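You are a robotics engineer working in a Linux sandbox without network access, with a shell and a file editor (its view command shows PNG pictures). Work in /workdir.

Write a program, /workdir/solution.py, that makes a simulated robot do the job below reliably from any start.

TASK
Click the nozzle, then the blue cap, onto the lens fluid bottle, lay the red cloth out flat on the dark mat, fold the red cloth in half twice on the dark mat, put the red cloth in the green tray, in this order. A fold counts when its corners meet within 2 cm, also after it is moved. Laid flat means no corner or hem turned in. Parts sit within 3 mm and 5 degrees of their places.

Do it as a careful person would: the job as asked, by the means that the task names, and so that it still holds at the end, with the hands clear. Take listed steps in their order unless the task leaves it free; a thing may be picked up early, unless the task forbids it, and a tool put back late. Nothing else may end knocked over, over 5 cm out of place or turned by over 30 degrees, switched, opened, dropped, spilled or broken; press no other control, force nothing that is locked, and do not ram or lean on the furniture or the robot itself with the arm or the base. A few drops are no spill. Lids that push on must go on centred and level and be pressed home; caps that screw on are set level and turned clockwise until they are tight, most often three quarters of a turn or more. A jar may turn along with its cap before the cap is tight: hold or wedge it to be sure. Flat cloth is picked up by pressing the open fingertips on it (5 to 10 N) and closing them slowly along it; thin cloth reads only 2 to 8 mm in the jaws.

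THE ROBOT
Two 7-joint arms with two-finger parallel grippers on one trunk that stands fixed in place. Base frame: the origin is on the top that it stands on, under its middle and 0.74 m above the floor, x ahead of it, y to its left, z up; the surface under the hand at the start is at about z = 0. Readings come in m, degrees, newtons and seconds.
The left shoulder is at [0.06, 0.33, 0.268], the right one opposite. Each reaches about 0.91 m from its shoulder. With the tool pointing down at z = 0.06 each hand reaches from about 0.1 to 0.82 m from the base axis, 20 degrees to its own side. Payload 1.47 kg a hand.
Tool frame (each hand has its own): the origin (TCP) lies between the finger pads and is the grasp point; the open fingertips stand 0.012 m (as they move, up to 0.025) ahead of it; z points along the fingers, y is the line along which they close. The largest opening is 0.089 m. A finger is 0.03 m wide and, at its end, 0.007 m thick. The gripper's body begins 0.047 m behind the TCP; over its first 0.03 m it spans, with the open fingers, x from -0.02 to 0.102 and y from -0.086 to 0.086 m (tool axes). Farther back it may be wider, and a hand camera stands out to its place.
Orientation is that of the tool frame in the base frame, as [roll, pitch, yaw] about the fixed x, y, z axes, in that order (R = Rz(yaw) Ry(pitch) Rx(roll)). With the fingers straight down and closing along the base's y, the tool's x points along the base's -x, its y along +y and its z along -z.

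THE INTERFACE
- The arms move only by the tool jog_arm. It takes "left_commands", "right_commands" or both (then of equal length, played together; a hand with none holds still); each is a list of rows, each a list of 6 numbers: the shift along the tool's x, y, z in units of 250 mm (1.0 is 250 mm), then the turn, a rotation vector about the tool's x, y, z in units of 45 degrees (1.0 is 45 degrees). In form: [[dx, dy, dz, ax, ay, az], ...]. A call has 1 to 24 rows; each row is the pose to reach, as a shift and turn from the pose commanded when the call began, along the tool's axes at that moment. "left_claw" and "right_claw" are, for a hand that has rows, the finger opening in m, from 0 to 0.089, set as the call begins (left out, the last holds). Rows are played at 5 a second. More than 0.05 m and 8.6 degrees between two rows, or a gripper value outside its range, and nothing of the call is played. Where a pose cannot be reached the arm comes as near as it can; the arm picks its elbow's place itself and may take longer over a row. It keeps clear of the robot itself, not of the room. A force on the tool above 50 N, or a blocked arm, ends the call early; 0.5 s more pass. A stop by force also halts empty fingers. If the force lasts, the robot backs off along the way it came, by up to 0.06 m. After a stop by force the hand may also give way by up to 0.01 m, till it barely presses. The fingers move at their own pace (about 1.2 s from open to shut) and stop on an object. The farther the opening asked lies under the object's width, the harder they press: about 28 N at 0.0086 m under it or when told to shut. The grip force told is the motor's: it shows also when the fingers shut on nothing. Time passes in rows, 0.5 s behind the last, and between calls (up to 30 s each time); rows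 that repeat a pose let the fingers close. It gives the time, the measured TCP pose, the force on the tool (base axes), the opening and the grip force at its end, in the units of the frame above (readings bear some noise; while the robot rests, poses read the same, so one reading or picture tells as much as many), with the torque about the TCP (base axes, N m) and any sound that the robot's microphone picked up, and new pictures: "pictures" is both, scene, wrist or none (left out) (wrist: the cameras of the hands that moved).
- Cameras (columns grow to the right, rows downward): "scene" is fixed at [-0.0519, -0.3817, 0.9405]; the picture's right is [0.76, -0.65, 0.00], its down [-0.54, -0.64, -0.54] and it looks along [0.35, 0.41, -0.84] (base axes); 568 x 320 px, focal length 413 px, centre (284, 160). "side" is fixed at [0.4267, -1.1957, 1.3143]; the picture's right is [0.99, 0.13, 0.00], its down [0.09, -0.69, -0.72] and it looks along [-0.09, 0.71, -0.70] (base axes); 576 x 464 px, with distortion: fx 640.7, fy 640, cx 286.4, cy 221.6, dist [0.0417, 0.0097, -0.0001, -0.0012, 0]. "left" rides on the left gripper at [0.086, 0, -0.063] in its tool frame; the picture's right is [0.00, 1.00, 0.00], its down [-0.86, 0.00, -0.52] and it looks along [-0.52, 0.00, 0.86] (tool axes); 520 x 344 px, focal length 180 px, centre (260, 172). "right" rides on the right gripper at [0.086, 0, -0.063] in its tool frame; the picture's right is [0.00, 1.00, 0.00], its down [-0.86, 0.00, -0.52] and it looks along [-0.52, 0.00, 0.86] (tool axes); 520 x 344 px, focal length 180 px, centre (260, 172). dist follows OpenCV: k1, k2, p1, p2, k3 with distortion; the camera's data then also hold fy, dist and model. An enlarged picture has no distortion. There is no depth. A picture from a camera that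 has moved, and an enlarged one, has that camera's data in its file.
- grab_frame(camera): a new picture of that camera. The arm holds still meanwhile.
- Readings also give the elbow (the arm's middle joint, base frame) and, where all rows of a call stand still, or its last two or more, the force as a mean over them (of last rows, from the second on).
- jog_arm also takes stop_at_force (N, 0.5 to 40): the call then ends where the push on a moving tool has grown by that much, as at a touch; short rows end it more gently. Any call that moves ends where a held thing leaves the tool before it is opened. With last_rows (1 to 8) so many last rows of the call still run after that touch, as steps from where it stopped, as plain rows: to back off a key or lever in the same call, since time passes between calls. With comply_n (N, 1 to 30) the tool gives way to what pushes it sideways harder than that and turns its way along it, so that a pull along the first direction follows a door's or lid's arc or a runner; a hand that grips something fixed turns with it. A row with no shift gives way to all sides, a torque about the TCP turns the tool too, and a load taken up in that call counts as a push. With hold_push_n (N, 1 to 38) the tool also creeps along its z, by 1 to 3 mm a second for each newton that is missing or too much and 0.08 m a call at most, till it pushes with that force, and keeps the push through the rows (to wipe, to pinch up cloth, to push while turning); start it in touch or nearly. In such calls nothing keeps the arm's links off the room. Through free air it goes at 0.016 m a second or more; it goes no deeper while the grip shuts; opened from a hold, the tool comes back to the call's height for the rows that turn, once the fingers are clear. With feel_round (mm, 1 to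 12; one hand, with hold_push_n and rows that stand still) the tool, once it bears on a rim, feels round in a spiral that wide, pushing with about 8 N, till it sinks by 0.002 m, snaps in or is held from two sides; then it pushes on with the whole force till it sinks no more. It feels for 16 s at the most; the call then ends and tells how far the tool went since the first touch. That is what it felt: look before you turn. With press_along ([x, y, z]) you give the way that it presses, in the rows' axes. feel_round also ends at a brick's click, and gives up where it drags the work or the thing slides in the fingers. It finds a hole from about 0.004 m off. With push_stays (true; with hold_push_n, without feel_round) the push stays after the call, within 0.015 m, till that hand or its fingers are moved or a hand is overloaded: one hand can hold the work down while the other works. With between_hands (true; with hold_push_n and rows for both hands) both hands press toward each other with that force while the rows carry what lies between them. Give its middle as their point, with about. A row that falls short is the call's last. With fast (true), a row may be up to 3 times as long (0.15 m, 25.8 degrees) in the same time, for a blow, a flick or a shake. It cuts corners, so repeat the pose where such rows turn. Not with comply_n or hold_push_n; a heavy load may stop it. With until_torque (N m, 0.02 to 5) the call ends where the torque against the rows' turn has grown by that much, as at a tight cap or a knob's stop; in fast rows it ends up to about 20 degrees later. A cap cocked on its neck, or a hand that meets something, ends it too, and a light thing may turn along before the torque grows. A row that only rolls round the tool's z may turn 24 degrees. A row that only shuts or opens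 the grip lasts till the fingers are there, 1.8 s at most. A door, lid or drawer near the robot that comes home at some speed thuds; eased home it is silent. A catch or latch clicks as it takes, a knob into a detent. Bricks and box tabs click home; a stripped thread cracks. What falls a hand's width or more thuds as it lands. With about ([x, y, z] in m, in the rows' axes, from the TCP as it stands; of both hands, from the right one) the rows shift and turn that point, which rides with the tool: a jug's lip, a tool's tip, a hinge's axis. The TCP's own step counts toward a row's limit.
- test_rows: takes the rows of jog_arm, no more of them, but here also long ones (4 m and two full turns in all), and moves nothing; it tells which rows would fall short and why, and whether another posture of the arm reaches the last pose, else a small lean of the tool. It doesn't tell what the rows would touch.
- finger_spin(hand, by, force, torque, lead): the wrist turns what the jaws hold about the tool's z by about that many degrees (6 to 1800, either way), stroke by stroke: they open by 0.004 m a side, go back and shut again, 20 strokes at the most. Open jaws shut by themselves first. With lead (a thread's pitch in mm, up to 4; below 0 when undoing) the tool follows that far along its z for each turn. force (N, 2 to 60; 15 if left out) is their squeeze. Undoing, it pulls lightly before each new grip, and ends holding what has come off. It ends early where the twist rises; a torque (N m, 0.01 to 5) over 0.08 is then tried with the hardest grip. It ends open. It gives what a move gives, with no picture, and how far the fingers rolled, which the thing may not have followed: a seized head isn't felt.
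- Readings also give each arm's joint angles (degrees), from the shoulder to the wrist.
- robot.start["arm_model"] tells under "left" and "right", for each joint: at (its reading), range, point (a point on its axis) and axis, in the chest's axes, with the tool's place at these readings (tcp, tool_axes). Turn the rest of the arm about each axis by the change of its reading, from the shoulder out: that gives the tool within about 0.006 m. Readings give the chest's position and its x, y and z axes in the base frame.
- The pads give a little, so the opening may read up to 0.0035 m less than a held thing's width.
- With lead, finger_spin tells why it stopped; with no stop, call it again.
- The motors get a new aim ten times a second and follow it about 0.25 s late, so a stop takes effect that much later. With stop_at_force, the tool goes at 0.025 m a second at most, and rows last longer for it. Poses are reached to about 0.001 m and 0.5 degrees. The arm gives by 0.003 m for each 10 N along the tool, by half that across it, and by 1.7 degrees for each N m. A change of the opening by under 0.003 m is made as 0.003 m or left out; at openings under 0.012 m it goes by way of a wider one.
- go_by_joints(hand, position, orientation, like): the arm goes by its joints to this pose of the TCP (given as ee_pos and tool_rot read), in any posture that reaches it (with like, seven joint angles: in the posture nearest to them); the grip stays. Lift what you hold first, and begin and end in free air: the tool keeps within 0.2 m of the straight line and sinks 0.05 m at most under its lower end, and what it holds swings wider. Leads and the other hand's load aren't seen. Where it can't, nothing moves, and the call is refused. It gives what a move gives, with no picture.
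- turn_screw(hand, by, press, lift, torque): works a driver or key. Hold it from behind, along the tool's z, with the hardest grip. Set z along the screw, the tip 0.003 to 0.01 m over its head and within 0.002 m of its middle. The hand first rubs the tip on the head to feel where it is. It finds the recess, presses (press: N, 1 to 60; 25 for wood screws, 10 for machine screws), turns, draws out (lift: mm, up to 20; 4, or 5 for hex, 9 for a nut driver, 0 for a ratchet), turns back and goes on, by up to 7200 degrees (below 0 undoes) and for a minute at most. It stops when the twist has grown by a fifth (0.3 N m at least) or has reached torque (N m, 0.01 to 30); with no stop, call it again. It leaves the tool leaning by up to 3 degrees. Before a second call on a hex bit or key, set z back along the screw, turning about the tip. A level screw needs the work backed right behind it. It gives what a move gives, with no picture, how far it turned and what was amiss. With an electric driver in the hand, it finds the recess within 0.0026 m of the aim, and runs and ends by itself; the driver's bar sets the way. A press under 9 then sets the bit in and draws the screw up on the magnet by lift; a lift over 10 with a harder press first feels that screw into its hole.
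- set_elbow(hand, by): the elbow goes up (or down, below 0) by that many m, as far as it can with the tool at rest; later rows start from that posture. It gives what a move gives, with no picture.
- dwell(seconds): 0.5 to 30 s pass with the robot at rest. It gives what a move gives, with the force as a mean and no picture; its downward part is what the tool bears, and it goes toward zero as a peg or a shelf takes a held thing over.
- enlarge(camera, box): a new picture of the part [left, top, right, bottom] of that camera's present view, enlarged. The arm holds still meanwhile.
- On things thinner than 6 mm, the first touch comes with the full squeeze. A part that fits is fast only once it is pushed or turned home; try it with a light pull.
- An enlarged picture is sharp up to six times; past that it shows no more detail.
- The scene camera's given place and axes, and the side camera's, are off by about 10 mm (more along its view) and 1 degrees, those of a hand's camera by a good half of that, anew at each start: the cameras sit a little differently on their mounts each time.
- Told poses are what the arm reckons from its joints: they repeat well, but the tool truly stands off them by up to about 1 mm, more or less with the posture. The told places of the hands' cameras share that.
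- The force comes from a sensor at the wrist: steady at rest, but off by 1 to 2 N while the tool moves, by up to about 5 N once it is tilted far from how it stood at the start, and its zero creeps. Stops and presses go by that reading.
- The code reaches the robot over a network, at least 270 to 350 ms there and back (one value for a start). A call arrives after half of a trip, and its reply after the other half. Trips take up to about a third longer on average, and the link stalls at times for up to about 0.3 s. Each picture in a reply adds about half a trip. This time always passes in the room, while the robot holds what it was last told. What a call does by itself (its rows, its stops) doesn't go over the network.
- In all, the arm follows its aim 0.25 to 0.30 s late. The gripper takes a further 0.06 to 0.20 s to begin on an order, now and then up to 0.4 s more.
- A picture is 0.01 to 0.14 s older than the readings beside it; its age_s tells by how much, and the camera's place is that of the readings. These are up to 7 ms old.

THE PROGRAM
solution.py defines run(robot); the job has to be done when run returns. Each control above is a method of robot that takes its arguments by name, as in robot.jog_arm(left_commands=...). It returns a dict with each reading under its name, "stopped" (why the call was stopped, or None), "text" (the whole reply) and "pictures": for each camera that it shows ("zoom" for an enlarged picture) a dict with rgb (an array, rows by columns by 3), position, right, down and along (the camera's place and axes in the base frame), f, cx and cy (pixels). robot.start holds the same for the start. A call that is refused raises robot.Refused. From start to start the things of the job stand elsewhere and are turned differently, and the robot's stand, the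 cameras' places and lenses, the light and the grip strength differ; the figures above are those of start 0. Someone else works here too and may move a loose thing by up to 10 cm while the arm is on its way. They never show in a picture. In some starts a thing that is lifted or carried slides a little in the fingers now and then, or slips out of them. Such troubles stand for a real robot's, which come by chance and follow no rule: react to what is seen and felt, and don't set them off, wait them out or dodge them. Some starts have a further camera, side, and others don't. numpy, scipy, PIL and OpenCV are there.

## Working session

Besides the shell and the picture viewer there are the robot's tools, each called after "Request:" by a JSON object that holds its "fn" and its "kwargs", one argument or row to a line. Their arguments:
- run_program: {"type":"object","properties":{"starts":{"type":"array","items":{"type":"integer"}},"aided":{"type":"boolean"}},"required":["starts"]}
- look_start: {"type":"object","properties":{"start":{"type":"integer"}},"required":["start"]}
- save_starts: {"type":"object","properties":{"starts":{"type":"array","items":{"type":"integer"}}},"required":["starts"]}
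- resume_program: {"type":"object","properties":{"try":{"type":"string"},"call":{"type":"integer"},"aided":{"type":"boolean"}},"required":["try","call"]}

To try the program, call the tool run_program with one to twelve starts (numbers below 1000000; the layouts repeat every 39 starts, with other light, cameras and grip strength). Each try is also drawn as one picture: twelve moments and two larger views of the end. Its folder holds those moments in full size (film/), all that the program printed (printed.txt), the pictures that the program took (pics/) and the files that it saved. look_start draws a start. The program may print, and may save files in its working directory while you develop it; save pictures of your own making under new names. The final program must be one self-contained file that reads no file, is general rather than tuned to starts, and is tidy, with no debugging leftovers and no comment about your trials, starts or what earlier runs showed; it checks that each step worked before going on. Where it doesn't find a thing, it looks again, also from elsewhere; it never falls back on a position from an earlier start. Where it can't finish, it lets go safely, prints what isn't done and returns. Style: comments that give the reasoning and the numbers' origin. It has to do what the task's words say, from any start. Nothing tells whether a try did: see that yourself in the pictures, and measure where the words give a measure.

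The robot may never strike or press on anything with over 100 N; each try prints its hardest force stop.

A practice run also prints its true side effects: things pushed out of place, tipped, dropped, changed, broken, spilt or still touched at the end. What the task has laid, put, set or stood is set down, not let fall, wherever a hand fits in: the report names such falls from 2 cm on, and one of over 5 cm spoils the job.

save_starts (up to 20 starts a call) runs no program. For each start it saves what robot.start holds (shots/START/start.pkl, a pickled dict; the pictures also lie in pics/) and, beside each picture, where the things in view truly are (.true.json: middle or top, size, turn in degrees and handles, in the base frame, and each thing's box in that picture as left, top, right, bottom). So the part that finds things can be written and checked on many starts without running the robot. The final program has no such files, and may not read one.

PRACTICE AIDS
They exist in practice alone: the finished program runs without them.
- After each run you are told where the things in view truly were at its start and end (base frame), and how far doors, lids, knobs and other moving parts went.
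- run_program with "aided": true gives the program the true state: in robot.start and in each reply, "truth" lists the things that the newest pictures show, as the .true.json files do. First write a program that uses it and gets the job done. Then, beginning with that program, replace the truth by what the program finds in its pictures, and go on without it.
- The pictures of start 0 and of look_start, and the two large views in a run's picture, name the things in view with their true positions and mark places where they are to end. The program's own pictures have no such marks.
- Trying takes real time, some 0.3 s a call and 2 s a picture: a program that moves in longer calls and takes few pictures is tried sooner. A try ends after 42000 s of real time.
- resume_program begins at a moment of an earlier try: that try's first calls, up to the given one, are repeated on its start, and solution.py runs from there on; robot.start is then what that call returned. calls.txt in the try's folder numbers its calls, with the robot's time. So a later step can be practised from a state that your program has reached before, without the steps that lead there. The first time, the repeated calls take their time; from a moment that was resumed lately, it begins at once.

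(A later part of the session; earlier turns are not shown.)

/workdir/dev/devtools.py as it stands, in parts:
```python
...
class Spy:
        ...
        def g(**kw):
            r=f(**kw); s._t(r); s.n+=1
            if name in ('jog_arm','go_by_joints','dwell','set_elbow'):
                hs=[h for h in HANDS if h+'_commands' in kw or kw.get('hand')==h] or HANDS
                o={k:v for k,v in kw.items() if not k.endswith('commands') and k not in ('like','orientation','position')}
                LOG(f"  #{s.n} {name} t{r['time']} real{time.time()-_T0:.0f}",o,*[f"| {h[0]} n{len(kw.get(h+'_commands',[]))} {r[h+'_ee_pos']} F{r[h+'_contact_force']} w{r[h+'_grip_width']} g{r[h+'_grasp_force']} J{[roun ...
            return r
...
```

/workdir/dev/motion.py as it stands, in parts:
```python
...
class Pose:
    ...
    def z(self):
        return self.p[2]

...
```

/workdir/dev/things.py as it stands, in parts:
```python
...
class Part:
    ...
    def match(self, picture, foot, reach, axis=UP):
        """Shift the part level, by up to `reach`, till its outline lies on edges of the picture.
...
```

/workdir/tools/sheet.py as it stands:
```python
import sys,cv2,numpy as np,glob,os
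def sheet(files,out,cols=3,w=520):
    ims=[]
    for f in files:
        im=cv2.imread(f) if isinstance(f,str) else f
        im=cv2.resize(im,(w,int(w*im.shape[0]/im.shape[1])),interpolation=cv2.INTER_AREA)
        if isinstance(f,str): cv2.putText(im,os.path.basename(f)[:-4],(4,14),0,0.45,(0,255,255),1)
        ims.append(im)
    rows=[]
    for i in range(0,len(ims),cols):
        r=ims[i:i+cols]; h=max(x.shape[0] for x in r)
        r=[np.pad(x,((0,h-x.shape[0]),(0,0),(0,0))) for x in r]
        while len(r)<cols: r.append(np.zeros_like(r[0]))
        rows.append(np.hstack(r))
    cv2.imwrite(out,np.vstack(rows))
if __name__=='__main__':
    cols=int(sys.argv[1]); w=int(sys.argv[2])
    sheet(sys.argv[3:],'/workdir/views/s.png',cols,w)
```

Request:
{"fn": "run_program", "kwargs": {
  "starts": [1,2,4,5,6,8,9,10,13,15,17,18],
  "aided": true
}}

```text
start 1: the program ran to its end; ended at 781 s after 404 calls; force stops 0; side effects: none; picture: runs/048_start1/film.png
truly, at the start (base frame, m): lens fluid bottle middle [0.261, -0.082, 0.037], turned -107.0 degrees; white dropper nozzle middle [0.107, 0.08, 0.014], turned 165.0 degrees; blue dropper cap middle [0.266, -0.152, 0.01], turned 27.0 degrees; red cloth middle [0.202, -0.256, 0.014], its own corners [[0.13, -0.196, 0.002], [0.093, -0.235, 0.001], [0.185, -0.386, 0.001], [0.312, -0.322, 0.001]], 29% lying open; dark mat top [0.355, 0.23, 0.0], turned 90.0 degrees; cloth tray top [0.499, -0.165, 0.004], turned -78.0 degrees; green tray middle [0.499, -0.165, 0.011], turned -78.0 degrees; pegged wooden platter middle [0.255, -0.57, 0.019], turned -90.0 degrees
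truly, at the end (base frame, m): lens fluid bottle middle [0.261, -0.082, 0.037], turned -107.0 degrees; white dropper nozzle middle [0.107, 0.08, 0.014], turned 165.0 degrees; blue dropper cap middle [0.266, -0.152, 0.01], turned 27.0 degrees; red cloth middle [0.504, -0.154, 0.007], its own corners [[0.417, -0.107, 0.005], [0.42, -0.103, 0.005], [0.42, -0.104, 0.006], [0.42, -0.107, 0.007]], 27% lying open; dark mat top [0.355, 0.23, 0.0], turned 90.0 degrees; cloth tray top [0.499, -0.165, 0.004], turned -78.0 degrees; folded green t-shirt middle [0.255, 0.601, 0.03], turned -89.0 degrees; folded orange t-shirt middle [0.261, 0.607, 0.01], turned -91.0 degrees; green tray middle [0.499, -0.165, 0.011], turned -78.0 degrees; small yellow t-shirt middle [0.538, 0.62, 0.035], its own corners (two of the hem, then the upper outer ends) [[0.441, 0.599, 0.002], [0.531, 0.585, 0.001], [0.61, 0.549, 0.001], [0.504, 0.718, 0.001]], the middle of its top edge [0.636, 0.659, 0.008], 23% lying open
flat6 (right:17) (right:36) badstrip | flat4 wide/0 P10 T5

start 2: the program ran to its end; ended at 1169 s after 583 calls; force stops 0; side effects: none; picture: runs/048_start2/film.png
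truly, at the start (base frame, m): lens fluid bottle middle [0.338, -0.168, 0.037], turned -85.0 degrees; white dropper nozzle middle [0.229, -0.148, 0.014], turned 170.0 degrees; blue dropper cap middle [0.201, -0.196, 0.01], turned -138.0 degrees; red cloth middle [0.278, -0.351, 0.017], its own corners [[0.198, -0.278, 0.005], [0.236, -0.343, 0.001], [0.272, -0.481, 0.001], [0.382, -0.324, 0.003]], 29% lying open; dark mat top [0.405, 0.13, 0.0], turned 90.0 degrees; cloth tray top [0.564, -0.263, 0.004], turned -82.0 degrees; green tray middle [0.564, -0.263, 0.011], turned -82.0 degrees; pegged wooden platter middle [0.305, -0.67, 0.019], turned -90.0 degrees; window handle middle [0.779, -0.594, 0.537], turned to 0.0 degrees (shut 0.0, open 90.0)
truly, at the end (base frame, m): lens fluid bottle middle [0.338, -0.168, 0.037], turned -85.0 degrees; white dropper nozzle middle [0.229, -0.148, 0.014], turned 170.0 degrees; blue dropper cap middle [0.201, -0.196, 0.01], turned -138.0 degrees; red cloth middle [0.352, 0.061, 0.003], its own corners [[0.283, 0.192, 0.004], [0.476, 0.215, 0.001], [0.497, -0.064, 0.005], [0.275, -0.09, 0.003]], 80% lying open; dark mat top [0.405, 0.13, 0.0], turned 90.0 degrees; cloth tray top [0.564, -0.263, 0.004], turned -82.0 degrees; green tray middle [0.564, -0.263, 0.011], turned -82.0 degrees
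truly, parts that move: window handle turns from 0 (shut) to 90 (open) degrees: 0 at the start, 0 to 0 on the way, 0 at the end
flat5 (right:36) (both:36) badstrip | flat3 both/0 P29 | EXC

start 4: the program ran to its end; ended at 1163 s after 574 calls; force stops 0; side effects: none; picture: runs/048_start4/film.png
truly, at the start (base frame, m): lens fluid bottle middle [0.334, -0.086, 0.037], turned -135.0 degrees; white dropper nozzle middle [0.213, -0.155, 0.014], turned 49.0 degrees; blue dropper cap middle [0.15, -0.017, 0.01], turned 162.0 degrees; red cloth middle [0.255, -0.299, 0.017], its own corners [[0.171, -0.231, 0.006], [0.192, -0.301, 0.001], [0.268, -0.43, 0.001], [0.379, -0.32, 0.003]], 28% lying open; dark mat top [0.405, 0.18, 0.0], turned 90.0 degrees; cloth tray top [0.546, -0.214, 0.004], turned -85.0 degrees; green tray middle [0.546, -0.214, 0.011], turned -85.0 degrees; pegged wooden platter middle [0.305, -0.62, 0.019], turned -90.0 degrees; nylon glide ring middle [0.12, -0.545, 0.006], turned 90.0 degrees
truly, at the end (base frame, m): lens fluid bottle middle [0.334, -0.086, 0.037], turned -135.0 degrees; white dropper nozzle middle [0.213, -0.155, 0.014], turned 49.0 degrees; blue dropper cap middle [0.15, -0.017, 0.01], turned 162.0 degrees; red cloth middle [0.368, 0.122, 0.011], its own corners [[0.316, 0.195, 0.001], [0.361, 0.262, 0.005], [0.373, 0.187, 0.015], [0.393, 0.039, 0.013]], 32% lying open; dark mat top [0.405, 0.18, 0.0], turned 90.0 degrees; cloth tray top [0.546, -0.214, 0.004], turned -85.0 degrees; green tray middle [0.546, -0.214, 0.011], turned -85.0 degrees
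flat7 (both:101) (right:36) badstrip | EXC

start 5: the program ran to its end; ended at 1155 s after 576 calls; force stops 0; side effects: none; picture: runs/048_start5/film.png
truly, at the start (base frame, m): lens fluid bottle middle [0.129, 0.038, 0.037], turned -63.0 degrees; white dropper nozzle middle [0.327, -0.136, 0.014], turned 64.0 degrees; blue dropper cap middle [0.128, -0.04, 0.01], turned -149.0 degrees; red cloth middle [0.27, -0.279, 0.014], its own corners [[0.184, -0.219, 0.001], [0.226, -0.3, 0.001], [0.275, -0.408, 0.001], [0.384, -0.327, 0.001]], 28% lying open; dark mat top [0.405, 0.18, 0.0], turned 90.0 degrees; cloth tray top [0.523, -0.09, 0.004], turned -84.0 degrees; green tray middle [0.523, -0.09, 0.011], turned -84.0 degrees
truly, at the end (base frame, m): lens fluid bottle middle [0.129, 0.038, 0.037], turned -63.0 degrees; white dropper nozzle middle [0.327, -0.136, 0.014], turned 64.0 degrees; blue dropper cap middle [0.128, -0.04, 0.01], turned -149.0 degrees; red cloth middle [0.406, 0.2, 0.002], its own corners [[0.536, 0.05, 0.01], [0.543, 0.33, 0.002], [0.265, 0.344, 0.002], [0.263, 0.058, 0.001]], 94% lying open; dark mat top [0.405, 0.18, 0.0], turned 90.0 degrees; cloth tray top [0.523, -0.09, 0.004], turned -84.0 degrees; green tray middle [0.523, -0.09, 0.011], turned -84.0 degrees
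EXC

start 6: the program ran to its end; ended at 1176 s after 617 calls; force stops 0; side effects: none; picture: runs/048_start6/film.png
truly, at the start (base frame, m): lens fluid bottle middle [0.087, -0.083, 0.037], turned -135.0 degrees; white dropper nozzle middle [0.427, -0.238, 0.014], turned -159.0 degrees; blue dropper cap middle [0.332, -0.188, 0.01], turned -167.0 degrees; red cloth middle [0.278, -0.404, 0.015], its own corners [[0.204, -0.356, 0.004], [0.234, -0.415, 0.001], [0.267, -0.542, 0.002], [0.395, -0.456, 0.001]], 29% lying open; dark mat top [0.405, 0.08, 0.0], turned 90.0 degrees; cloth tray top [0.594, -0.203, 0.004], turned -88.0 degrees; green tray middle [0.594, -0.203, 0.011], turned -88.0 degrees
truly, at the end (base frame, m): lens fluid bottle middle [0.087, -0.083, 0.037], turned -135.0 degrees; white dropper nozzle middle [0.427, -0.238, 0.014], turned -159.0 degrees; blue dropper cap middle [0.332, -0.188, 0.01], turned -167.0 degrees; red cloth middle [0.468, 0.067, 0.003], its own corners [[0.517, 0.217, 0.001], [0.3, 0.173, 0.001], [0.352, -0.083, 0.001], [0.615, -0.031, 0.001]], 80% lying open; dark mat top [0.405, 0.08, 0.0], turned 90.0 degrees; cloth tray top [0.594, -0.203, 0.004], turned -88.0 degrees; green tray middle [0.594, -0.203, 0.011], turned -88.0 degrees
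flat7 (right:32) badstrip | flat3 wide/0 P30 | flat4 right/5 P82 | EXC

start 8: the program ran to its end; ended at 1171 s after 577 calls; force stops 0; side effects: none; picture: runs/048_start8/film.png
truly, at the start (base frame, m): lens fluid bottle middle [0.139, -0.046, 0.037], turned -142.0 degrees; white dropper nozzle middle [0.318, -0.096, 0.014], turned 142.0 degrees; blue dropper cap middle [0.101, -0.147, 0.01], turned -180.0 degrees; red cloth middle [0.303, -0.299, 0.016], its own corners [[0.217, -0.235, 0.01], [0.269, -0.281, 0.001], [0.283, -0.427, 0.001], [0.428, -0.292, 0.001]], 31% lying open; dark mat top [0.405, 0.18, 0.0], turned 90.0 degrees; cloth tray top [0.548, -0.124, 0.004], turned -74.0 degrees; pegged wooden platter middle [0.305, -0.62, 0.019], turned -90.0 degrees; nylon glide ring middle [0.12, -0.545, 0.006], turned 90.0 degrees; green tray middle [0.548, -0.124, 0.011], turned -74.0 degrees
truly, at the end (base frame, m): lens fluid bottle middle [0.139, -0.046, 0.037], turned -142.0 degrees; white dropper nozzle middle [0.318, -0.096, 0.014], turned 142.0 degrees; blue dropper cap middle [0.101, -0.147, 0.01], turned -180.0 degrees; red cloth middle [0.422, 0.19, 0.006], its own corners [[0.536, 0.339, 0.001], [0.296, 0.321, 0.001], [0.275, 0.052, 0.001], [0.547, 0.076, 0.012]], 80% lying open; dark mat top [0.405, 0.18, 0.0], turned 90.0 degrees; cloth tray top [0.548, -0.124, 0.004], turned -74.0 degrees; green tray middle [0.548, -0.124, 0.011], turned -74.0 degrees
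flat14 (wide:28) (both:40) badstrip | EXC

start 9: the program ran to its end; ended at 1187 s after 605 calls; force stops 0; side effects: none; picture: runs/048_start9/film.png
truly, at the start (base frame, m): lens fluid bottle middle [0.299, -0.079, 0.037], turned 71.0 degrees; white dropper nozzle middle [0.197, -0.188, 0.014], turned -138.0 degrees; blue dropper cap middle [0.156, -0.074, 0.01], turned 0.0 degrees; red cloth middle [0.264, -0.3, 0.014], its own corners [[0.196, -0.225, 0.005], [0.151, -0.284, 0.02], [0.261, -0.441, 0.001], [0.383, -0.36, 0.001]], 32% lying open; dark mat top [0.405, 0.18, 0.0], turned 90.0 degrees; cloth tray top [0.584, -0.097, 0.004], turned -70.0 degrees; green tray middle [0.584, -0.097, 0.011], turned -70.0 degrees; pegged wooden platter middle [0.305, -0.62, 0.019], turned -90.0 degrees; window handle middle [0.779, -0.544, 0.537], turned to 0.0 degrees (shut 0.0, open 90.0)
truly, at the end (base frame, m): lens fluid bottle middle [0.299, -0.079, 0.037], turned 71.0 degrees; white dropper nozzle middle [0.197, -0.188, 0.014], turned -138.0 degrees; blue dropper cap middle [0.156, -0.074, 0.01], turned 0.0 degrees; red cloth middle [0.373, 0.209, 0.002], its own corners [[0.257, 0.081, 0.002], [0.3, 0.368, 0.002], [0.526, 0.332, 0.001], [0.473, 0.066, 0.001]], 78% lying open; dark mat top [0.405, 0.18, 0.0], turned 90.0 degrees; cloth tray top [0.584, -0.097, 0.004], turned -70.0 degrees; green tray middle [0.584, -0.097, 0.011], turned -70.0 degrees
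truly, parts that move: window handle turns from 0 (shut) to 90 (open) degrees: 0 at the start, 0 to 0 on the way, 0 at the end
flat5 (right:40) badstrip | EXC

start 10: the program ran to its end; ended at 1228 s after 605 calls; force stops 0; side effects: none; picture: runs/048_start10/film.png
truly, at the start (base frame, m): lens fluid bottle middle [0.244, -0.098, 0.037], turned -67.0 degrees; white dropper nozzle middle [0.056, -0.167, 0.014], turned -65.0 degrees; blue dropper cap middle [0.172, -0.03, 0.01], turned 47.0 degrees; red cloth middle [0.238, -0.243, 0.017], its own corners [[0.153, -0.178, 0.005], [0.189, -0.248, 0.001], [0.229, -0.37, 0.001], [0.372, -0.255, 0.001]], 31% lying open; dark mat top [0.355, 0.23, 0.0], turned 90.0 degrees; cloth tray top [0.526, -0.136, 0.004], turned -94.0 degrees; pegged wooden platter middle [0.255, -0.57, 0.019], turned -90.0 degrees; iron carousel foot middle [0.265, -0.825, 0.042], turned -90.0 degrees; red spindle knob middle [0.07, -0.665, 0.01], turned 90.0 degrees; grey lens cup middle [0.07, -0.755, 0.011], turned 90.0 degrees; brass collar middle [0.07, -0.585, 0.004], turned 90.0 degrees; green tray middle [0.526, -0.136, 0.011], turned -94.0 degrees; nylon glide ring middle [0.07, -0.495, 0.006], turned 90.0 degrees; yellow-taped lens middle [0.265, -0.99, 0.024], turned -70.0 degrees; blue-taped lens middle [0.165, -0.99, 0.029], turned -80.0 degrees
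truly, at the end (base frame, m): lens fluid bottle middle [0.244, -0.098, 0.037], turned -67.0 degrees; white dropper nozzle middle [0.056, -0.167, 0.014], turned -65.0 degrees; blue dropper cap middle [0.172, -0.03, 0.01], turned 47.0 degrees; red cloth middle [0.544, -0.12, 0.007], its own corners [[0.467, -0.065, 0.006], [0.478, -0.046, 0.005], [0.479, -0.045, 0.005], [0.467, -0.063, 0.005]], 27% lying open; dark mat top [0.355, 0.23, 0.0], turned 90.0 degrees; cloth tray top [0.526, -0.136, 0.004], turned -94.0 degrees; folded green t-shirt middle [0.255, 0.601, 0.03], turned -89.0 degrees; folded orange t-shirt middle [0.261, 0.606, 0.01], turned -91.0 degrees; green tray middle [0.526, -0.136, 0.011], turned -94.0 degrees; small yellow t-shirt middle [0.539, 0.62, 0.035], its own corners (two of the hem, then the upper outer ends) [[0.441, 0.598, 0.002], [0.531, 0.584, 0.001], [0.61, 0.549, 0.001], [0.504, 0.718, 0.001]], the middle of its top edge [0.636, 0.659, 0.008], 23% lying open
flat5 (wide:27) badstrip | flat15 wide/5 P25 T23

start 13: the program ran to its end; ended at 1154 s after 580 calls; force stops 0; side effects: none; picture: runs/048_start13/film.png
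truly, at the start (base frame, m): lens fluid bottle middle [0.074, -0.145, 0.037], turned -53.0 degrees; white dropper nozzle middle [0.221, -0.095, 0.014], turned -164.0 degrees; blue dropper cap middle [0.138, -0.162, 0.01], turned 97.0 degrees; red cloth middle [0.253, -0.249, 0.016], its own corners [[0.167, -0.185, 0.01], [0.219, -0.231, 0.001], [0.233, -0.377, 0.001], [0.378, -0.242, 0.001]], 31% lying open; dark mat top [0.355, 0.23, 0.0], turned 90.0 degrees; cloth tray top [0.546, -0.085, 0.004], turned -80.0 degrees; green tray middle [0.546, -0.085, 0.011], turned -80.0 degrees
truly, at the end (base frame, m): lens fluid bottle middle [0.074, -0.145, 0.037], turned -53.0 degrees; white dropper nozzle middle [0.221, -0.095, 0.014], turned -164.0 degrees; blue dropper cap middle [0.138, -0.162, 0.01], turned 97.0 degrees; red cloth middle [0.384, 0.215, 0.002], its own corners [[0.508, 0.374, 0.001], [0.244, 0.325, 0.001], [0.257, 0.05, 0.001], [0.517, 0.106, 0.001]], 95% lying open; dark mat top [0.355, 0.23, 0.0], turned 90.0 degrees; cloth tray top [0.546, -0.085, 0.004], turned -80.0 degrees; green tray middle [0.546, -0.085, 0.011], turned -80.0 degrees; pegged wooden platter middle [0.255, -0.57, 0.019], turned -90.0 degrees
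EXC

start 15: the program ran to its end; ended at 1165 s after 582 calls; force stops 0; side effects: none; picture: runs/048_start15/film.png
truly, at the start (base frame, m): lens fluid bottle middle [0.134, -0.22, 0.037], turned 87.0 degrees; white dropper nozzle middle [0.225, -0.201, 0.014], turned -90.0 degrees; blue dropper cap middle [0.09, -0.108, 0.01], turned 108.0 degrees; red cloth middle [0.253, -0.349, 0.016], its own corners [[0.167, -0.285, 0.01], [0.219, -0.331, 0.001], [0.233, -0.477, 0.001], [0.378, -0.342, 0.001]], 31% lying open; dark mat top [0.355, 0.13, 0.0], turned 90.0 degrees; cloth tray top [0.478, -0.17, 0.004], turned -106.0 degrees; green tray middle [0.478, -0.17, 0.011], turned -106.0 degrees; pegged wooden platter middle [0.255, -0.67, 0.019], turned -90.0 degrees
truly, at the end (base frame, m): lens fluid bottle middle [0.134, -0.22, 0.037], turned 87.0 degrees; white dropper nozzle middle [0.225, -0.201, 0.014], turned -90.0 degrees; blue dropper cap middle [0.09, -0.108, 0.01], turned 108.0 degrees; red cloth middle [0.415, 0.148, 0.004], its own corners [[0.33, 0.011, 0.001], [0.287, 0.294, 0.01], [0.494, 0.29, 0.002], [0.492, -0.001, 0.001]], 76% lying open; dark mat top [0.355, 0.13, 0.0], turned 90.0 degrees; cloth tray top [0.478, -0.17, 0.004], turned -106.0 degrees; green tray middle [0.478, -0.17, 0.011], turned -106.0 degrees
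flat6 (wide:41) (right:32) badstrip | EXC

start 17: the program ran to its end; ended at 1166 s after 598 calls; force stops 0; side effects: none; picture: runs/048_start17/film.png
truly, at the start (base frame, m): lens fluid bottle middle [0.287, -0.046, 0.037], turned -83.0 degrees; white dropper nozzle middle [0.144, -0.125, 0.014], turned 7.0 degrees; blue dropper cap middle [0.267, -0.127, 0.01], turned 111.0 degrees; red cloth middle [0.223, -0.238, 0.018], its own corners [[0.154, -0.159, 0.003], [0.141, -0.24, 0.001], [0.199, -0.38, 0.001], [0.337, -0.26, 0.002]], 30% lying open; dark mat top [0.355, 0.23, 0.0], turned 90.0 degrees; cloth tray top [0.506, -0.099, 0.004], turned -64.0 degrees; window handle middle [0.729, -0.493, 0.537], turned to 0.0 degrees (shut 0.0, open 90.0); green tray middle [0.506, -0.099, 0.011], turned -64.0 degrees; pegged wooden platter middle [0.255, -0.57, 0.019], turned -90.0 degrees
truly, at the end (base frame, m): lens fluid bottle middle [0.287, -0.046, 0.037], turned -83.0 degrees; white dropper nozzle middle [0.144, -0.125, 0.014], turned 7.0 degrees; blue dropper cap middle [0.267, -0.127, 0.01], turned 111.0 degrees; red cloth middle [0.27, 0.257, 0.007], its own corners [[0.279, 0.361, 0.015], [0.285, 0.36, 0.018], [0.349, 0.304, 0.002], [0.35, 0.263, 0.013]], 28% lying open; dark mat top [0.355, 0.23, 0.0], turned 90.0 degrees; cloth tray top [0.506, -0.099, 0.004], turned -64.0 degrees; green tray middle [0.506, -0.099, 0.011], turned -64.0 degrees; pegged wooden platter middle [0.255, -0.57, 0.019], turned -90.0 degrees
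truly, parts that move: window handle turns from 0 (shut) to 90 (open) degrees: 0 at the start, 0 to 0 on the way, 0 at the end
flat16 (both:36) badstrip | flat7 wide/5 P115 | EXC

start 18: the program ran to its end; ended at 1178 s after 601 calls; force stops 0; side effects: none; picture: runs/048_start18/film.png
truly, at the start (base frame, m): lens fluid bottle middle [0.341, -0.112, 0.037], turned -85.0 degrees; white dropper nozzle middle [0.18, -0.125, 0.014], turned 11.0 degrees; blue dropper cap middle [0.226, -0.144, 0.01], turned 95.0 degrees; red cloth middle [0.303, -0.299, 0.016], its own corners [[0.217, -0.235, 0.01], [0.269, -0.281, 0.001], [0.283, -0.427, 0.001], [0.428, -0.292, 0.001]], 31% lying open; dark mat top [0.405, 0.18, 0.0], turned 90.0 degrees; cloth tray top [0.546, -0.173, 0.004], turned -80.0 degrees; green tray middle [0.546, -0.173, 0.011], turned -80.0 degrees; pegged wooden platter middle [0.305, -0.62, 0.019], turned -90.0 degrees; nylon glide ring middle [0.12, -0.545, 0.006], turned 90.0 degrees
truly, at the end (base frame, m): lens fluid bottle middle [0.341, -0.112, 0.037], turned -85.0 degrees; white dropper nozzle middle [0.18, -0.125, 0.014], turned 11.0 degrees; blue dropper cap middle [0.226, -0.144, 0.01], turned 95.0 degrees; red cloth middle [0.432, 0.153, 0.002], its own corners [[0.287, 0.006, 0.001], [0.294, 0.296, 0.011], [0.577, 0.301, 0.01], [0.58, 0.008, 0.001]], 96% lying open; dark mat top [0.405, 0.18, 0.0], turned 90.0 degrees; cloth tray top [0.546, -0.173, 0.004], turned -80.0 degrees; green tray middle [0.546, -0.173, 0.011], turned -80.0 degrees
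flat7 (wide:31) (right:28) right/0 P35 | EXC
```

```bash
cd /workdir; for s in 1 2 4 6 8 9 10 15 17 18; do echo == $s; grep -E "^(OFF (before 2|seeded|shut|tent 2|hung 2|released 2|c[m23])|TRIAL|PACKET)" runs/048_start$s/log.txt | sed -E 's/ top .*spread/ sp/; s/OFF //; s/ 2 e/ e/' | cut -c1-120 | awk '/^before/{printf "\n"} {printf "%s | ", $0}' | sed -E 's/ u \[[^]]*\]//g; s/ z \[[^]]*\]//g; s/ sp [0-9]{3}//g; s/, /,/g; s/PACKET cost [0-9]+ [-0-9]+ \[[^]]*\] turn [-0-9]+//'; echo; done
```

```text
== 1

before e [72,72,-224,-221] | seeded e [80,79,-196,-196] | shut e [76,68,-194,-194] | TRIAL right [(0.0017,27.8),(0.0017,27.8)] | 
before e [208,204,-68,-70] | seeded e [206,202,-65,-65] | shut e [174,171,-39,-48] | TRIAL right [(0.0031,3.4),(0.0036,4.8)] |  tilt 40 skim 0.0 | 
before e [144,145,-147,-147] | shut e [110,111,-113,-115] | TRIAL wide [(0.0024,28.1),(0.0036,27.2)] | tent e [91,92,-95,-96] | hung e [-8,3,-24,-23] sp 29 | released e [-142,-134,-141,-143] sp 10 | cm e [-106,-98,-104,-107] sp 9 | c2 e [-150,-147,-146,-149] sp 5 | c3 e [-169,-166,-165,-168] sp 5 | 
== 2

before e [77,64,-228,-217] | seeded e [76,66,-210,-201] | shut e [53,38,-188,-177] | TRIAL right [(0.0029,5.5),(0.0036,5.1)] | 
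before e [216,205,-72,-61] | seeded e [213,204,-64,-64] | shut e [194,186,-38,-36] | TRIAL both [(0.0029,27.9),(0.0036,7.3)] |  tilt 40 skim 0.0 | 
before e [148,150,-146,-143] | seeded e [141,137,-134,-138] | shut e [125,116,-114,-122] | TRIAL both [(0.0036,8.2),(0.0032,7.9)] | tent e [112,104,-101,-109] | hung e [-11,1,-25,-24] sp 32 | released e [-153,-134,-141,-157] sp 29 | 
== 4

before e [72,77,-218,-225] | seeded e [68,70,-203,-209] | shut e [46,47,-175,-184] | TRIAL both [(0.0036,10.1),(0.0101,28.1)] | 
before e [199,200,-62,-69] | seeded e [208,208,-49,-63] | shut e [187,188,-24,-36] | TRIAL right [(0.0025,28.4),(0.0036,4.9)] | 
== 6

before e [73,70,-222,-223] | seeded e [67,65,-207,-208] | shut e [49,40,-185,-186] | TRIAL right [(0.0024,28.2),(0.0032,8.1)] |  tilt 40 skim 0.0 | 
before e [148,147,-148,-145] | shut e [122,114,-114,-111] | TRIAL wide [(0.004,3.5),(0.0032,10.0)] | tent e [111,103,-98,-95] | hung e [7,13,-21,-17] sp 40 | released e [-151,-125,-141,-141] sp 30 |  tilt 40 skim 0.05 | 
before e [116,148,-149,-141] | seeded e [121,137,-135,-135] | shut e [120,113,-97,-115] | TRIAL right [(0.002,5.2),(0.004,6.2)] | tent e [108,98,-79,-100] | hung e [14,15,0,-7] sp 70 | released e [-157,-136,-119,-142] sp 82 | 
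== 8

before e [73,74,-213,-221] | shut e [39,42,-179,-188] | TRIAL wide [(0.0036,3.8),(0.0028,28.1)] | 
before e [203,207,-60,-68] | seeded e [201,205,-64,-62] | shut e [180,185,-42,-40] | TRIAL both [(0.004,8.0),(0.004,9.3)] | 
== 9

before e [76,70,-221,-215] | seeded e [73,70,-204,-199] | shut e [37,36,-172,-170] | TRIAL right [(0.0025,27.8),(0.004,7.3)] | 
== 10

before e [73,69,-226,-219] | shut e [39,31,-192,-188] | TRIAL wide [(0.003,3.8),(0.0027,27.8)] |  tilt 40 skim 0.05 | 
before e [147,142,-145,-148] | shut e [119,113,-111,-116] | TRIAL wide [(0.0027,28.0),(0.0027,28.3)] | tent e [100,94,-99,-104] | hung e [-32,-31,-41,-44] sp 36 | released e [-154,-134,-139,-154] sp 25 | cm e [-130,-110,-113,-129] sp 25 | c2 e [-164,-151,-150,-164] sp 23 | c3 e [-183,-170,-168,-183] sp 23 | 
== 15

before e [73,75,-223,-217] | shut e [40,42,-190,-184] | TRIAL wide [(0.0024,27.5),(0.0041,5.8)] | 
before e [201,204,-68,-62] | seeded e [203,206,-62,-57] | shut e [171,172,-42,-37] | TRIAL right [(0.0024,28.4),(0.0032,27.7)] | 
== 17

before e [71,76,-218,-218] | seeded e [59,64,-201,-204] | shut e [33,38,-172,-182] | TRIAL both [(0.0036,9.3),(0.0036,27.9)] |  tilt 40 skim 0.05 | 
before e [132,146,-144,-139] | shut e [106,111,-113,-110] | TRIAL wide [(0.0026,12.6),(0.0023,6.3)] | tent e [95,97,-101,-100] | hung e [10,-19,-34,-1] | released e [-159,-134,-143,-171] | 
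== 18

before e [75,66,-230,-221] | shut e [38,28,-204,-195] | TRIAL wide [(0.0036,5.7),(0.0031,9.6)] | 
before e [213,203,-70,-63] | seeded e [211,202,-64,-61] | shut e [198,189,-36,-34] | TRIAL right [(0.0017,28.3),(0.0029,12.2)] |  tilt 40 skim 0.0 | 
before e [130,122,-128,-126] | seeded e [121,114,-131,-130] | shut e [95,79,-115,-112] | TRIAL right [(0.0031,6.1),(0.0031,27.8)] | tent e [85,70,-95,-93] | hung e [-8,-8,-26,-23] sp 33 | released e [-132,-110,-136,-141] sp 35 | 
```

```bash
cd /workdir && cat > tools/lag.py <<'E'
import sys,glob,re,ast
for f in sorted(glob.glob('/workdir/runs/%s*/log.txt'%sys.argv[1])):
    L=open(f).read().split('\n'); w=None; row=None
    for l in L:
        m=re.search(r'\| r n\d+ \[[^]]*\] F\[[^]]*\] w([\d.]+) g([-\d.]+)',l)
        if m: w=(float(m[1]),float(m[2]))
        if l.startswith('PICK kind'): kind=l.split()[-1]
        m=re.match(r'OFF (\w+) 2 e (\[.*?\]) u (\[.*?\])(?: z (\[.*?\]) top \S+ spread (\d+))?',l)
        if m:
            e,u=ast.literal_eval(m[2]),ast.literal_eval(m[3])
            if m[1]=='before': b=(e,u)
            if m[1]=='hung': z=ast.literal_eval(m[4]); row='%s w%.4f g%2.0f before u%s hung dz(f,b) %d %d e%s'%(f[14:25],*w,[x-b[1][0] for x in b[1]],z[1]-z[0],z[2]-z[3],[x-e[0] for x in e])
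            if m[1]=='released' and row: print(row,'rel e',[x-e[0] for x in e],'u',[x-u[0] for x in u],'sp',m[5]); row=None
E
python3 tools/lag.py '04[4-8]' | sed 's/, /,/g' | sort -k2,2; ls runs/048_start10/p_* runs/048_start1/p_* runs/048_start2/p_*
```

```text
045_start11 w0.0019 g28 before u[0,4,-7,-1] hung dz(f,b) 50 45 e[0,24,-39,-14] rel e [0,51,35,2] u [0,-59,-63,10] sp 84
045_start18 w0.0019 g24 before u[0,-4,1,6] hung dz(f,b) 34 45 e[0,-24,-57,-1] rel e [0,28,19,-3] u [0,-77,-61,-6] sp 82
045_start19 w0.0019 g28 before u[0,-1,-3,4] hung dz(f,b) 33 40 e[0,8,-4,-15] rel e [0,25,23,-19] u [0,-79,-72,-16] sp 83
045_start3/ w0.0019 g28 before u[0,1,2,4] hung dz(f,b) 3 0 e[0,40,-24,-11] rel e [0,14,-5,-2] u [0,-6,6,19] sp 30
045_start12 w0.0021 g28 before u[0,-1,-6,2] hung dz(f,b) 52 48 e[0,24,-29,-12] rel e [0,50,39,-2] u [0,-64,-60,12] sp 92
045_start4/ w0.0021 g28 before u[0,0,3,6] hung dz(f,b) 41 42 e[0,24,-10,-17] rel e [0,39,33,-7] u [0,-49,-54,23] sp 87
045_start7/ w0.0023 g29 before u[0,2,-2,0] hung dz(f,b) 1 27 e[0,-1,-60,-45] rel e [0,9,9,-3] u [0,1,-1,-1] sp 14
046_start28 w0.0023 g28 before u[0,0,-4,11] hung dz(f,b) -1 24 e[0,15,-38,-19] rel e [0,12,14,-2] u [0,-10,-14,-5] sp 22
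047_start3/ w0.0023 g10 before u[0,1,-13,-5] hung dz(f,b) -2 44 e[0,8,-34,-19] rel e [0,2,27,-7] u [0,-2,-17,-7] sp 36
048_start17 w0.0023 g 6 before u[0,-16,-19,-14] hung dz(f,b) 42 50 e[0,-29,-44,-11] rel e [0,25,16,-12] u [0,-113,-101,-31] sp 115
046_start25 w0.0024 g28 before u[0,-2,3,8] hung dz(f,b) 13 7 e[0,22,-61,-19] rel e [0,37,-2,-1] u [0,7,-2,5] sp 42
047_start11 w0.0026 g28 before u[0,0,-14,1] hung dz(f,b) 42 94 e[0,-2,-35,-23] rel e [0,49,75,0] u [0,-65,-59,29] sp 115
048_start10 w0.0027 g28 before u[0,-1,3,1] hung dz(f,b) 16 26 e[0,1,-9,-12] rel e [0,20,15,0] u [0,-16,-13,-3] sp 25
046_start7/ w0.0029 g25 before u[0,-4,-3,0] hung dz(f,b) 1 18 e[0,6,-34,-23] rel e [0,9,-2,-14] u [0,-4,2,7] sp 25
047_start23 w0.0029 g28 before u[0,0,-3,-3] hung dz(f,b) 12 0 e[0,-4,-17,-17] rel e [0,19,14,16] u [0,-22,-22,-23] sp 28
044_start10 w0.0030 g 9 before u[0,4,6,-1] hung dz(f,b) 23 -15 e[0,24,2,1] rel e [0,35,-2,11] u [0,19,6,-8] sp 39
046_start26 w0.0031 g10 before u[0,-1,-5,9] hung dz(f,b) 25 -3 e[0,15,-11,-8] rel e [0,35,15,17] u [0,-14,-10,-8] sp 38
048_start18 w0.0031 g28 before u[0,-3,9,7] hung dz(f,b) 17 13 e[0,0,-18,-15] rel e [0,22,-4,-9] u [0,-7,16,11] sp 35
044_start13 w0.0032 g28 before u[0,2,-1,-4] hung dz(f,b) 11 2 e[0,67,1,4] rel e [0,44,1,-1] u [0,18,5,13] sp 47
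044_start27 w0.0032 g28 before u[0,6,5,1] hung dz(f,b) 3 0 e[0,5,-62,-56] rel e [0,9,-7,-1] u [0,5,30,18] sp 31
044_start9/ w0.0032 g 3 before u[0,-3,8,9] hung dz(f,b) 2 10 e[0,34,-25,-8] rel e [0,14,-1,-6] u [0,-13,0,-4] sp 22
046_start14 w0.0032 g 6 before u[0,-2,-6,-3] hung dz(f,b) 21 -3 e[0,32,-16,-14] rel e [0,25,15,22] u [0,-17,-21,-18] sp 30
048_start2/ w0.0032 g 9 before u[0,-4,-2,0] hung dz(f,b) 12 17 e[0,12,-14,-13] rel e [0,19,12,-4] u [0,-17,-13,0] sp 29
048_start6/ w0.0032 g10 before u[0,-1,-1,1] hung dz(f,b) 18 -1 e[0,6,-28,-24] rel e [0,26,10,10] u [0,-13,-12,-12] sp 30
045_start22 w0.0033 g28 before u[0,-1,-1,0] hung dz(f,b) 12 4 e[0,5,-34,-29] rel e [0,22,0,-1] u [0,20,2,3] sp 30
045_start14 w0.0035 g28 before u[0,1,0,2] hung dz(f,b) -1 7 e[0,9,-14,-14] rel e [0,9,3,-1] u [0,-5,-4,-6] sp 10
044_start17 w0.0036 g28 before u[0,-3,3,3] hung dz(f,b) 0 7 e[0,11,-18,-4] rel e [0,8,0,1] u [0,-8,-6,-10] sp 11
045_start21 w0.0036 g27 before u[0,-4,2,1] hung dz(f,b) 3 9 e[0,14,-16,-12] rel e [0,14,5,2] u [0,-10,-1,-4] sp 17
046_start21 w0.0036 g28 before u[0,-1,0,6] hung dz(f,b) 1 9 e[0,3,-32,-25] rel e [0,12,1,-2] u [0,-8,-2,-2] sp 15
047_start19 w0.0036 g28 before u[0,-1,-3,0] hung dz(f,b) 4 6 e[0,9,-26,-20] rel e [0,10,2,-3] u [0,-5,-1,1] sp 15
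047_start25 w0.0036 g10 before u[0,1,10,8] hung dz(f,b) 12 12 e[0,2,-15,-3] rel e [0,12,3,-3] u [0,4,1,31] sp 32
048_start1/ w0.0036 g28 before u[0,-3,-3,1] hung dz(f,b) 2 7 e[0,11,-16,-15] rel e [0,8,1,-1] u [0,-5,-3,-2] sp 10
045_start6/ w0.0040 g28 before u[0,2,4,6] hung dz(f,b) 12 2 e[0,36,-11,0] rel e [0,16,0,0] u [0,-4,1,2] sp 17
048_start6/ w0.0040 g 6 before u[0,-58,-55,-53] hung dz(f,b) 17 22 e[0,1,-14,-21] rel e [0,21,38,15] u [0,-69,-71,-53] sp 82
044_start15 w0.0041 g 9 before u[0,-8,-5,-1] hung dz(f,b) 5 1 e[0,12,-14,-6] rel e [0,18,0,1] u [0,-7,-3,0] sp 19
044_start20 w0.0041 g 4 before u[0,-8,2,5] hung dz(f,b) 9 2 e[0,2,-12,-9] rel e [0,12,-1,-1] u [0,-8,-3,-1] sp 14
047_start21 w0.0048 g 8 before u[0,2,5,8] hung dz(f,b) 1 8 e[0,8,-31,-12] rel e [0,9,0,-1] u [0,-1,2,0] sp 10
047_start26 w0.0048 g 6 before u[0,3,-4,-1] hung dz(f,b) 7 3 e[0,19,-9,-8] rel e [0,15,-2,-3] u [0,-7,1,1] sp 20
046_start19 w0.0079 g12 before u[0,-4,-6,0] hung dz(f,b) 28 26 e[0,-38,-57,-64] rel e [0,-10,-12,-60] u [0,-145,-132,18] sp 171
046_start11 w0.0102 g28 before u[0,-1,7,10] hung dz(f,b) 15 39 e[0,13,-10,-14] rel e [0,29,31,0] u [0,-55,-62,6] sp 75
runs/048_start1/p_001_seeded.jpg
runs/048_start1/p_002_drawn.jpg
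runs/048_start1/p_003_shut.jpg
runs/048_start1/p_004_seeded.jpg
runs/048_start1/p_005_drawn.jpg
runs/048_start1/p_006_shut.jpg
runs/048_start1/p_007_drawn.jpg
runs/048_start1/p_008_shut.jpg
runs/048_start1/p_009_tent.jpg
runs/048_start10/p_001_drawn.jpg
runs/048_start10/p_002_shut.jpg
runs/048_start10/p_003_drawn.jpg
runs/048_start10/p_004_shut.jpg
runs/048_start10/p_005_tent.jpg
runs/048_start2/p_001_seeded.jpg
runs/048_start2/p_002_drawn.jpg
runs/048_start2/p_003_shut.jpg
runs/048_start2/p_004_seeded.jpg
runs/048_start2/p_005_drawn.jpg
runs/048_start2/p_006_shut.jpg
runs/048_start2/p_007_seeded.jpg
runs/048_start2/p_008_drawn.jpg
runs/048_start2/p_009_shut.jpg
runs/048_start2/p_010_tent.jpg
```

```bash
cd /workdir && cat > /tmp/seqw.py <<'E'
import sys,glob,re,ast
for f in sorted(glob.glob('/workdir/runs/04[4567]*/log.txt')):
    L=open(f).read().split('\n'); out=[]; inF=False; pk=''
    for l in L:
        if l.startswith('FOLD2'): inF=True
        if l.startswith('PICK p2'): pk=l.split()[-1]
        if l.startswith('OFF before 2'): m=re.match(r'OFF before 2 e (\[.*?\]) u (\[.*?\])',l); e=ast.literal_eval(m[1]); u=ast.literal_eval(m[2])
        if inF and l.startswith('PINCH') and 'right' in l:
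            t=ast.literal_eval(l[6:]); r=[x for x in t if x[0]=='right'][0]; out.append('%s%d/%d(%d,%d;%d)'%(pk+':' if pk else '',r[1]*1e4,r[2],(e[0]+e[3])/2,(e[1]+e[2])/2,(u[1]+u[2]-u[0]-u[3])/2)); inF=False
    if out: print(f[14:25],*out)
E
python3 /tmp/seqw.py; sed -n '/def pinch_strip/,/staticmethod/p' dev/fold_v5.py
```

```text
044_start1/ 19/27(2,-2;-3) 112/27(0,-5;-3)
044_start10 19/28(1,-4;-2) 30/9(1,-4;5)
044_start13 20/28(4,0;-3) 32/27(1,4;2)
044_start15 20/27(4,-1;-5) 104/27(1,0;-1) 41/8(2,-2;-6)
044_start17 36/27(2,2;-1)
044_start20 41/3(2,-3;-5)
044_start27 23/27(3,2;2) 27/28(4,1;0) 32/27(2,3;5)
044_start8/ 23/27(-1,1;0) 23/27(0,1;2) 108/27(-1,2;0)
044_start9/ 32/2(-4,2;-2)
045_start11 1):19/28(2,0;-1)
045_start12 1):21/28(3,0;-4)
045_start14 1):40/27(-1,2;0)
045_start18 1):19/24(0,3;-4)
045_start19 1):19/27(-3,0;-4)
045_start21 0):36/27(1,3;-1)
045_start22 0):33/28(2,-3;-1)
045_start3/ 1):19/28(-1,0;0)
045_start4/ 1):21/28(3,-2;-1)
045_start6/ 1):40/28(0,-1;0)
045_start7/ 1):28/27(0,4;0)
046_start11 0.04):102/27(-4,4;-2)
046_start14 0.046):32/5(3,1;-2)
046_start19 0.04):79/11(-6,1;-5)
046_start21 0.046):36/27(0,2;-3)
046_start25 0.046):28/28(0,1;-3)
046_start26 0.046):31/9(5,0;-7)
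046_start28 0.04):23/28(3,5;-7)
046_start7/ 0.04):28/25(0,0;-3)
047_start11 19/27(1,3;1) 26/27(1,13;-7)
047_start14 19/28(-2,-1;0) 19/27(-2,-2;1) 19/28(-4,-1;3)
047_start19 36/28(-4,-1;-2)
047_start21 47/7(0,1;0)
047_start23 22/27(0,-2;0) 28/28(-1,1;0)
047_start25 112/26(0,3;1) 36/9(0,2;1)
047_start26 47/6(0,0;0)
047_start3/ 27/10(0,8;-3)
    def pinch_strip(self, poses, across):
        """Pinch both layers of the strip: the left hand at its closed edge, the right at its open one.

        At the open edge the lower layer would stay behind. So the left hand goes first and pulls its
        ridge lightly, which makes both layers rise alike between the right hand's fingers.
        """
        bench = self.bench
        push, taut = V.pick("p2", ((9, 0), (9, 1), (16, 0), (16, 1), (16, 1)))
        self.hover(poses)
        self.set_on(poses, RIDGE)
        bench.stay(["right"], 3, hold_push_n=push)
        self.raise_ridge({"left": poses["left"]}, 8, 2)
        bench.shift(["left"], up=0.025, speed=0.05, stop_at_force=2.5)
        bench.shift(["left"], across * 0.015, speed=0.01, stop_at_force=2)
        for opening in np.linspace(RIDGE, 0.0055, 4)[1:]:
            if taut:
                bench.shift(["left"], across * (0.002 if opening > 0.03 else 0.001), rest=1)
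            offsets(self, "step", -left_of(across)); peek(self, "step%.0f" % (1000 * opening))  #DEV
            bench.move({"right": poses["right"].but(z=bench.aim["right"].z)}, rest=1, hold_push_n=push, claw=opening)
        bench.stay(["right"], claw=0.0)
        bench.move({hand: pose.but(z=0.05) for hand, pose in poses.items()}, speed=0.06, rest=1)
        LOG("PINCH", [(h, bench.opening(h), bench.reading[h + "_grasp_force"]) for h in HANDS])  #DEV

    @staticmethod
```

```bash
cd /workdir && python3 tools/sheet.py 3 440 runs/048_start1/p_007_drawn.jpg runs/048_start1/p_008_shut.jpg runs/048_start1/p_009_tent.jpg runs/048_start10/p_003_drawn.jpg runs/048_start10/p_004_shut.jpg runs/048_start10/p_005_tent.jpg runs/048_start2/p_008_drawn.jpg runs/048_start2/p_009_shut.jpg runs/048_start2/p_010_tent.jpg
```

```text
(no output)
```

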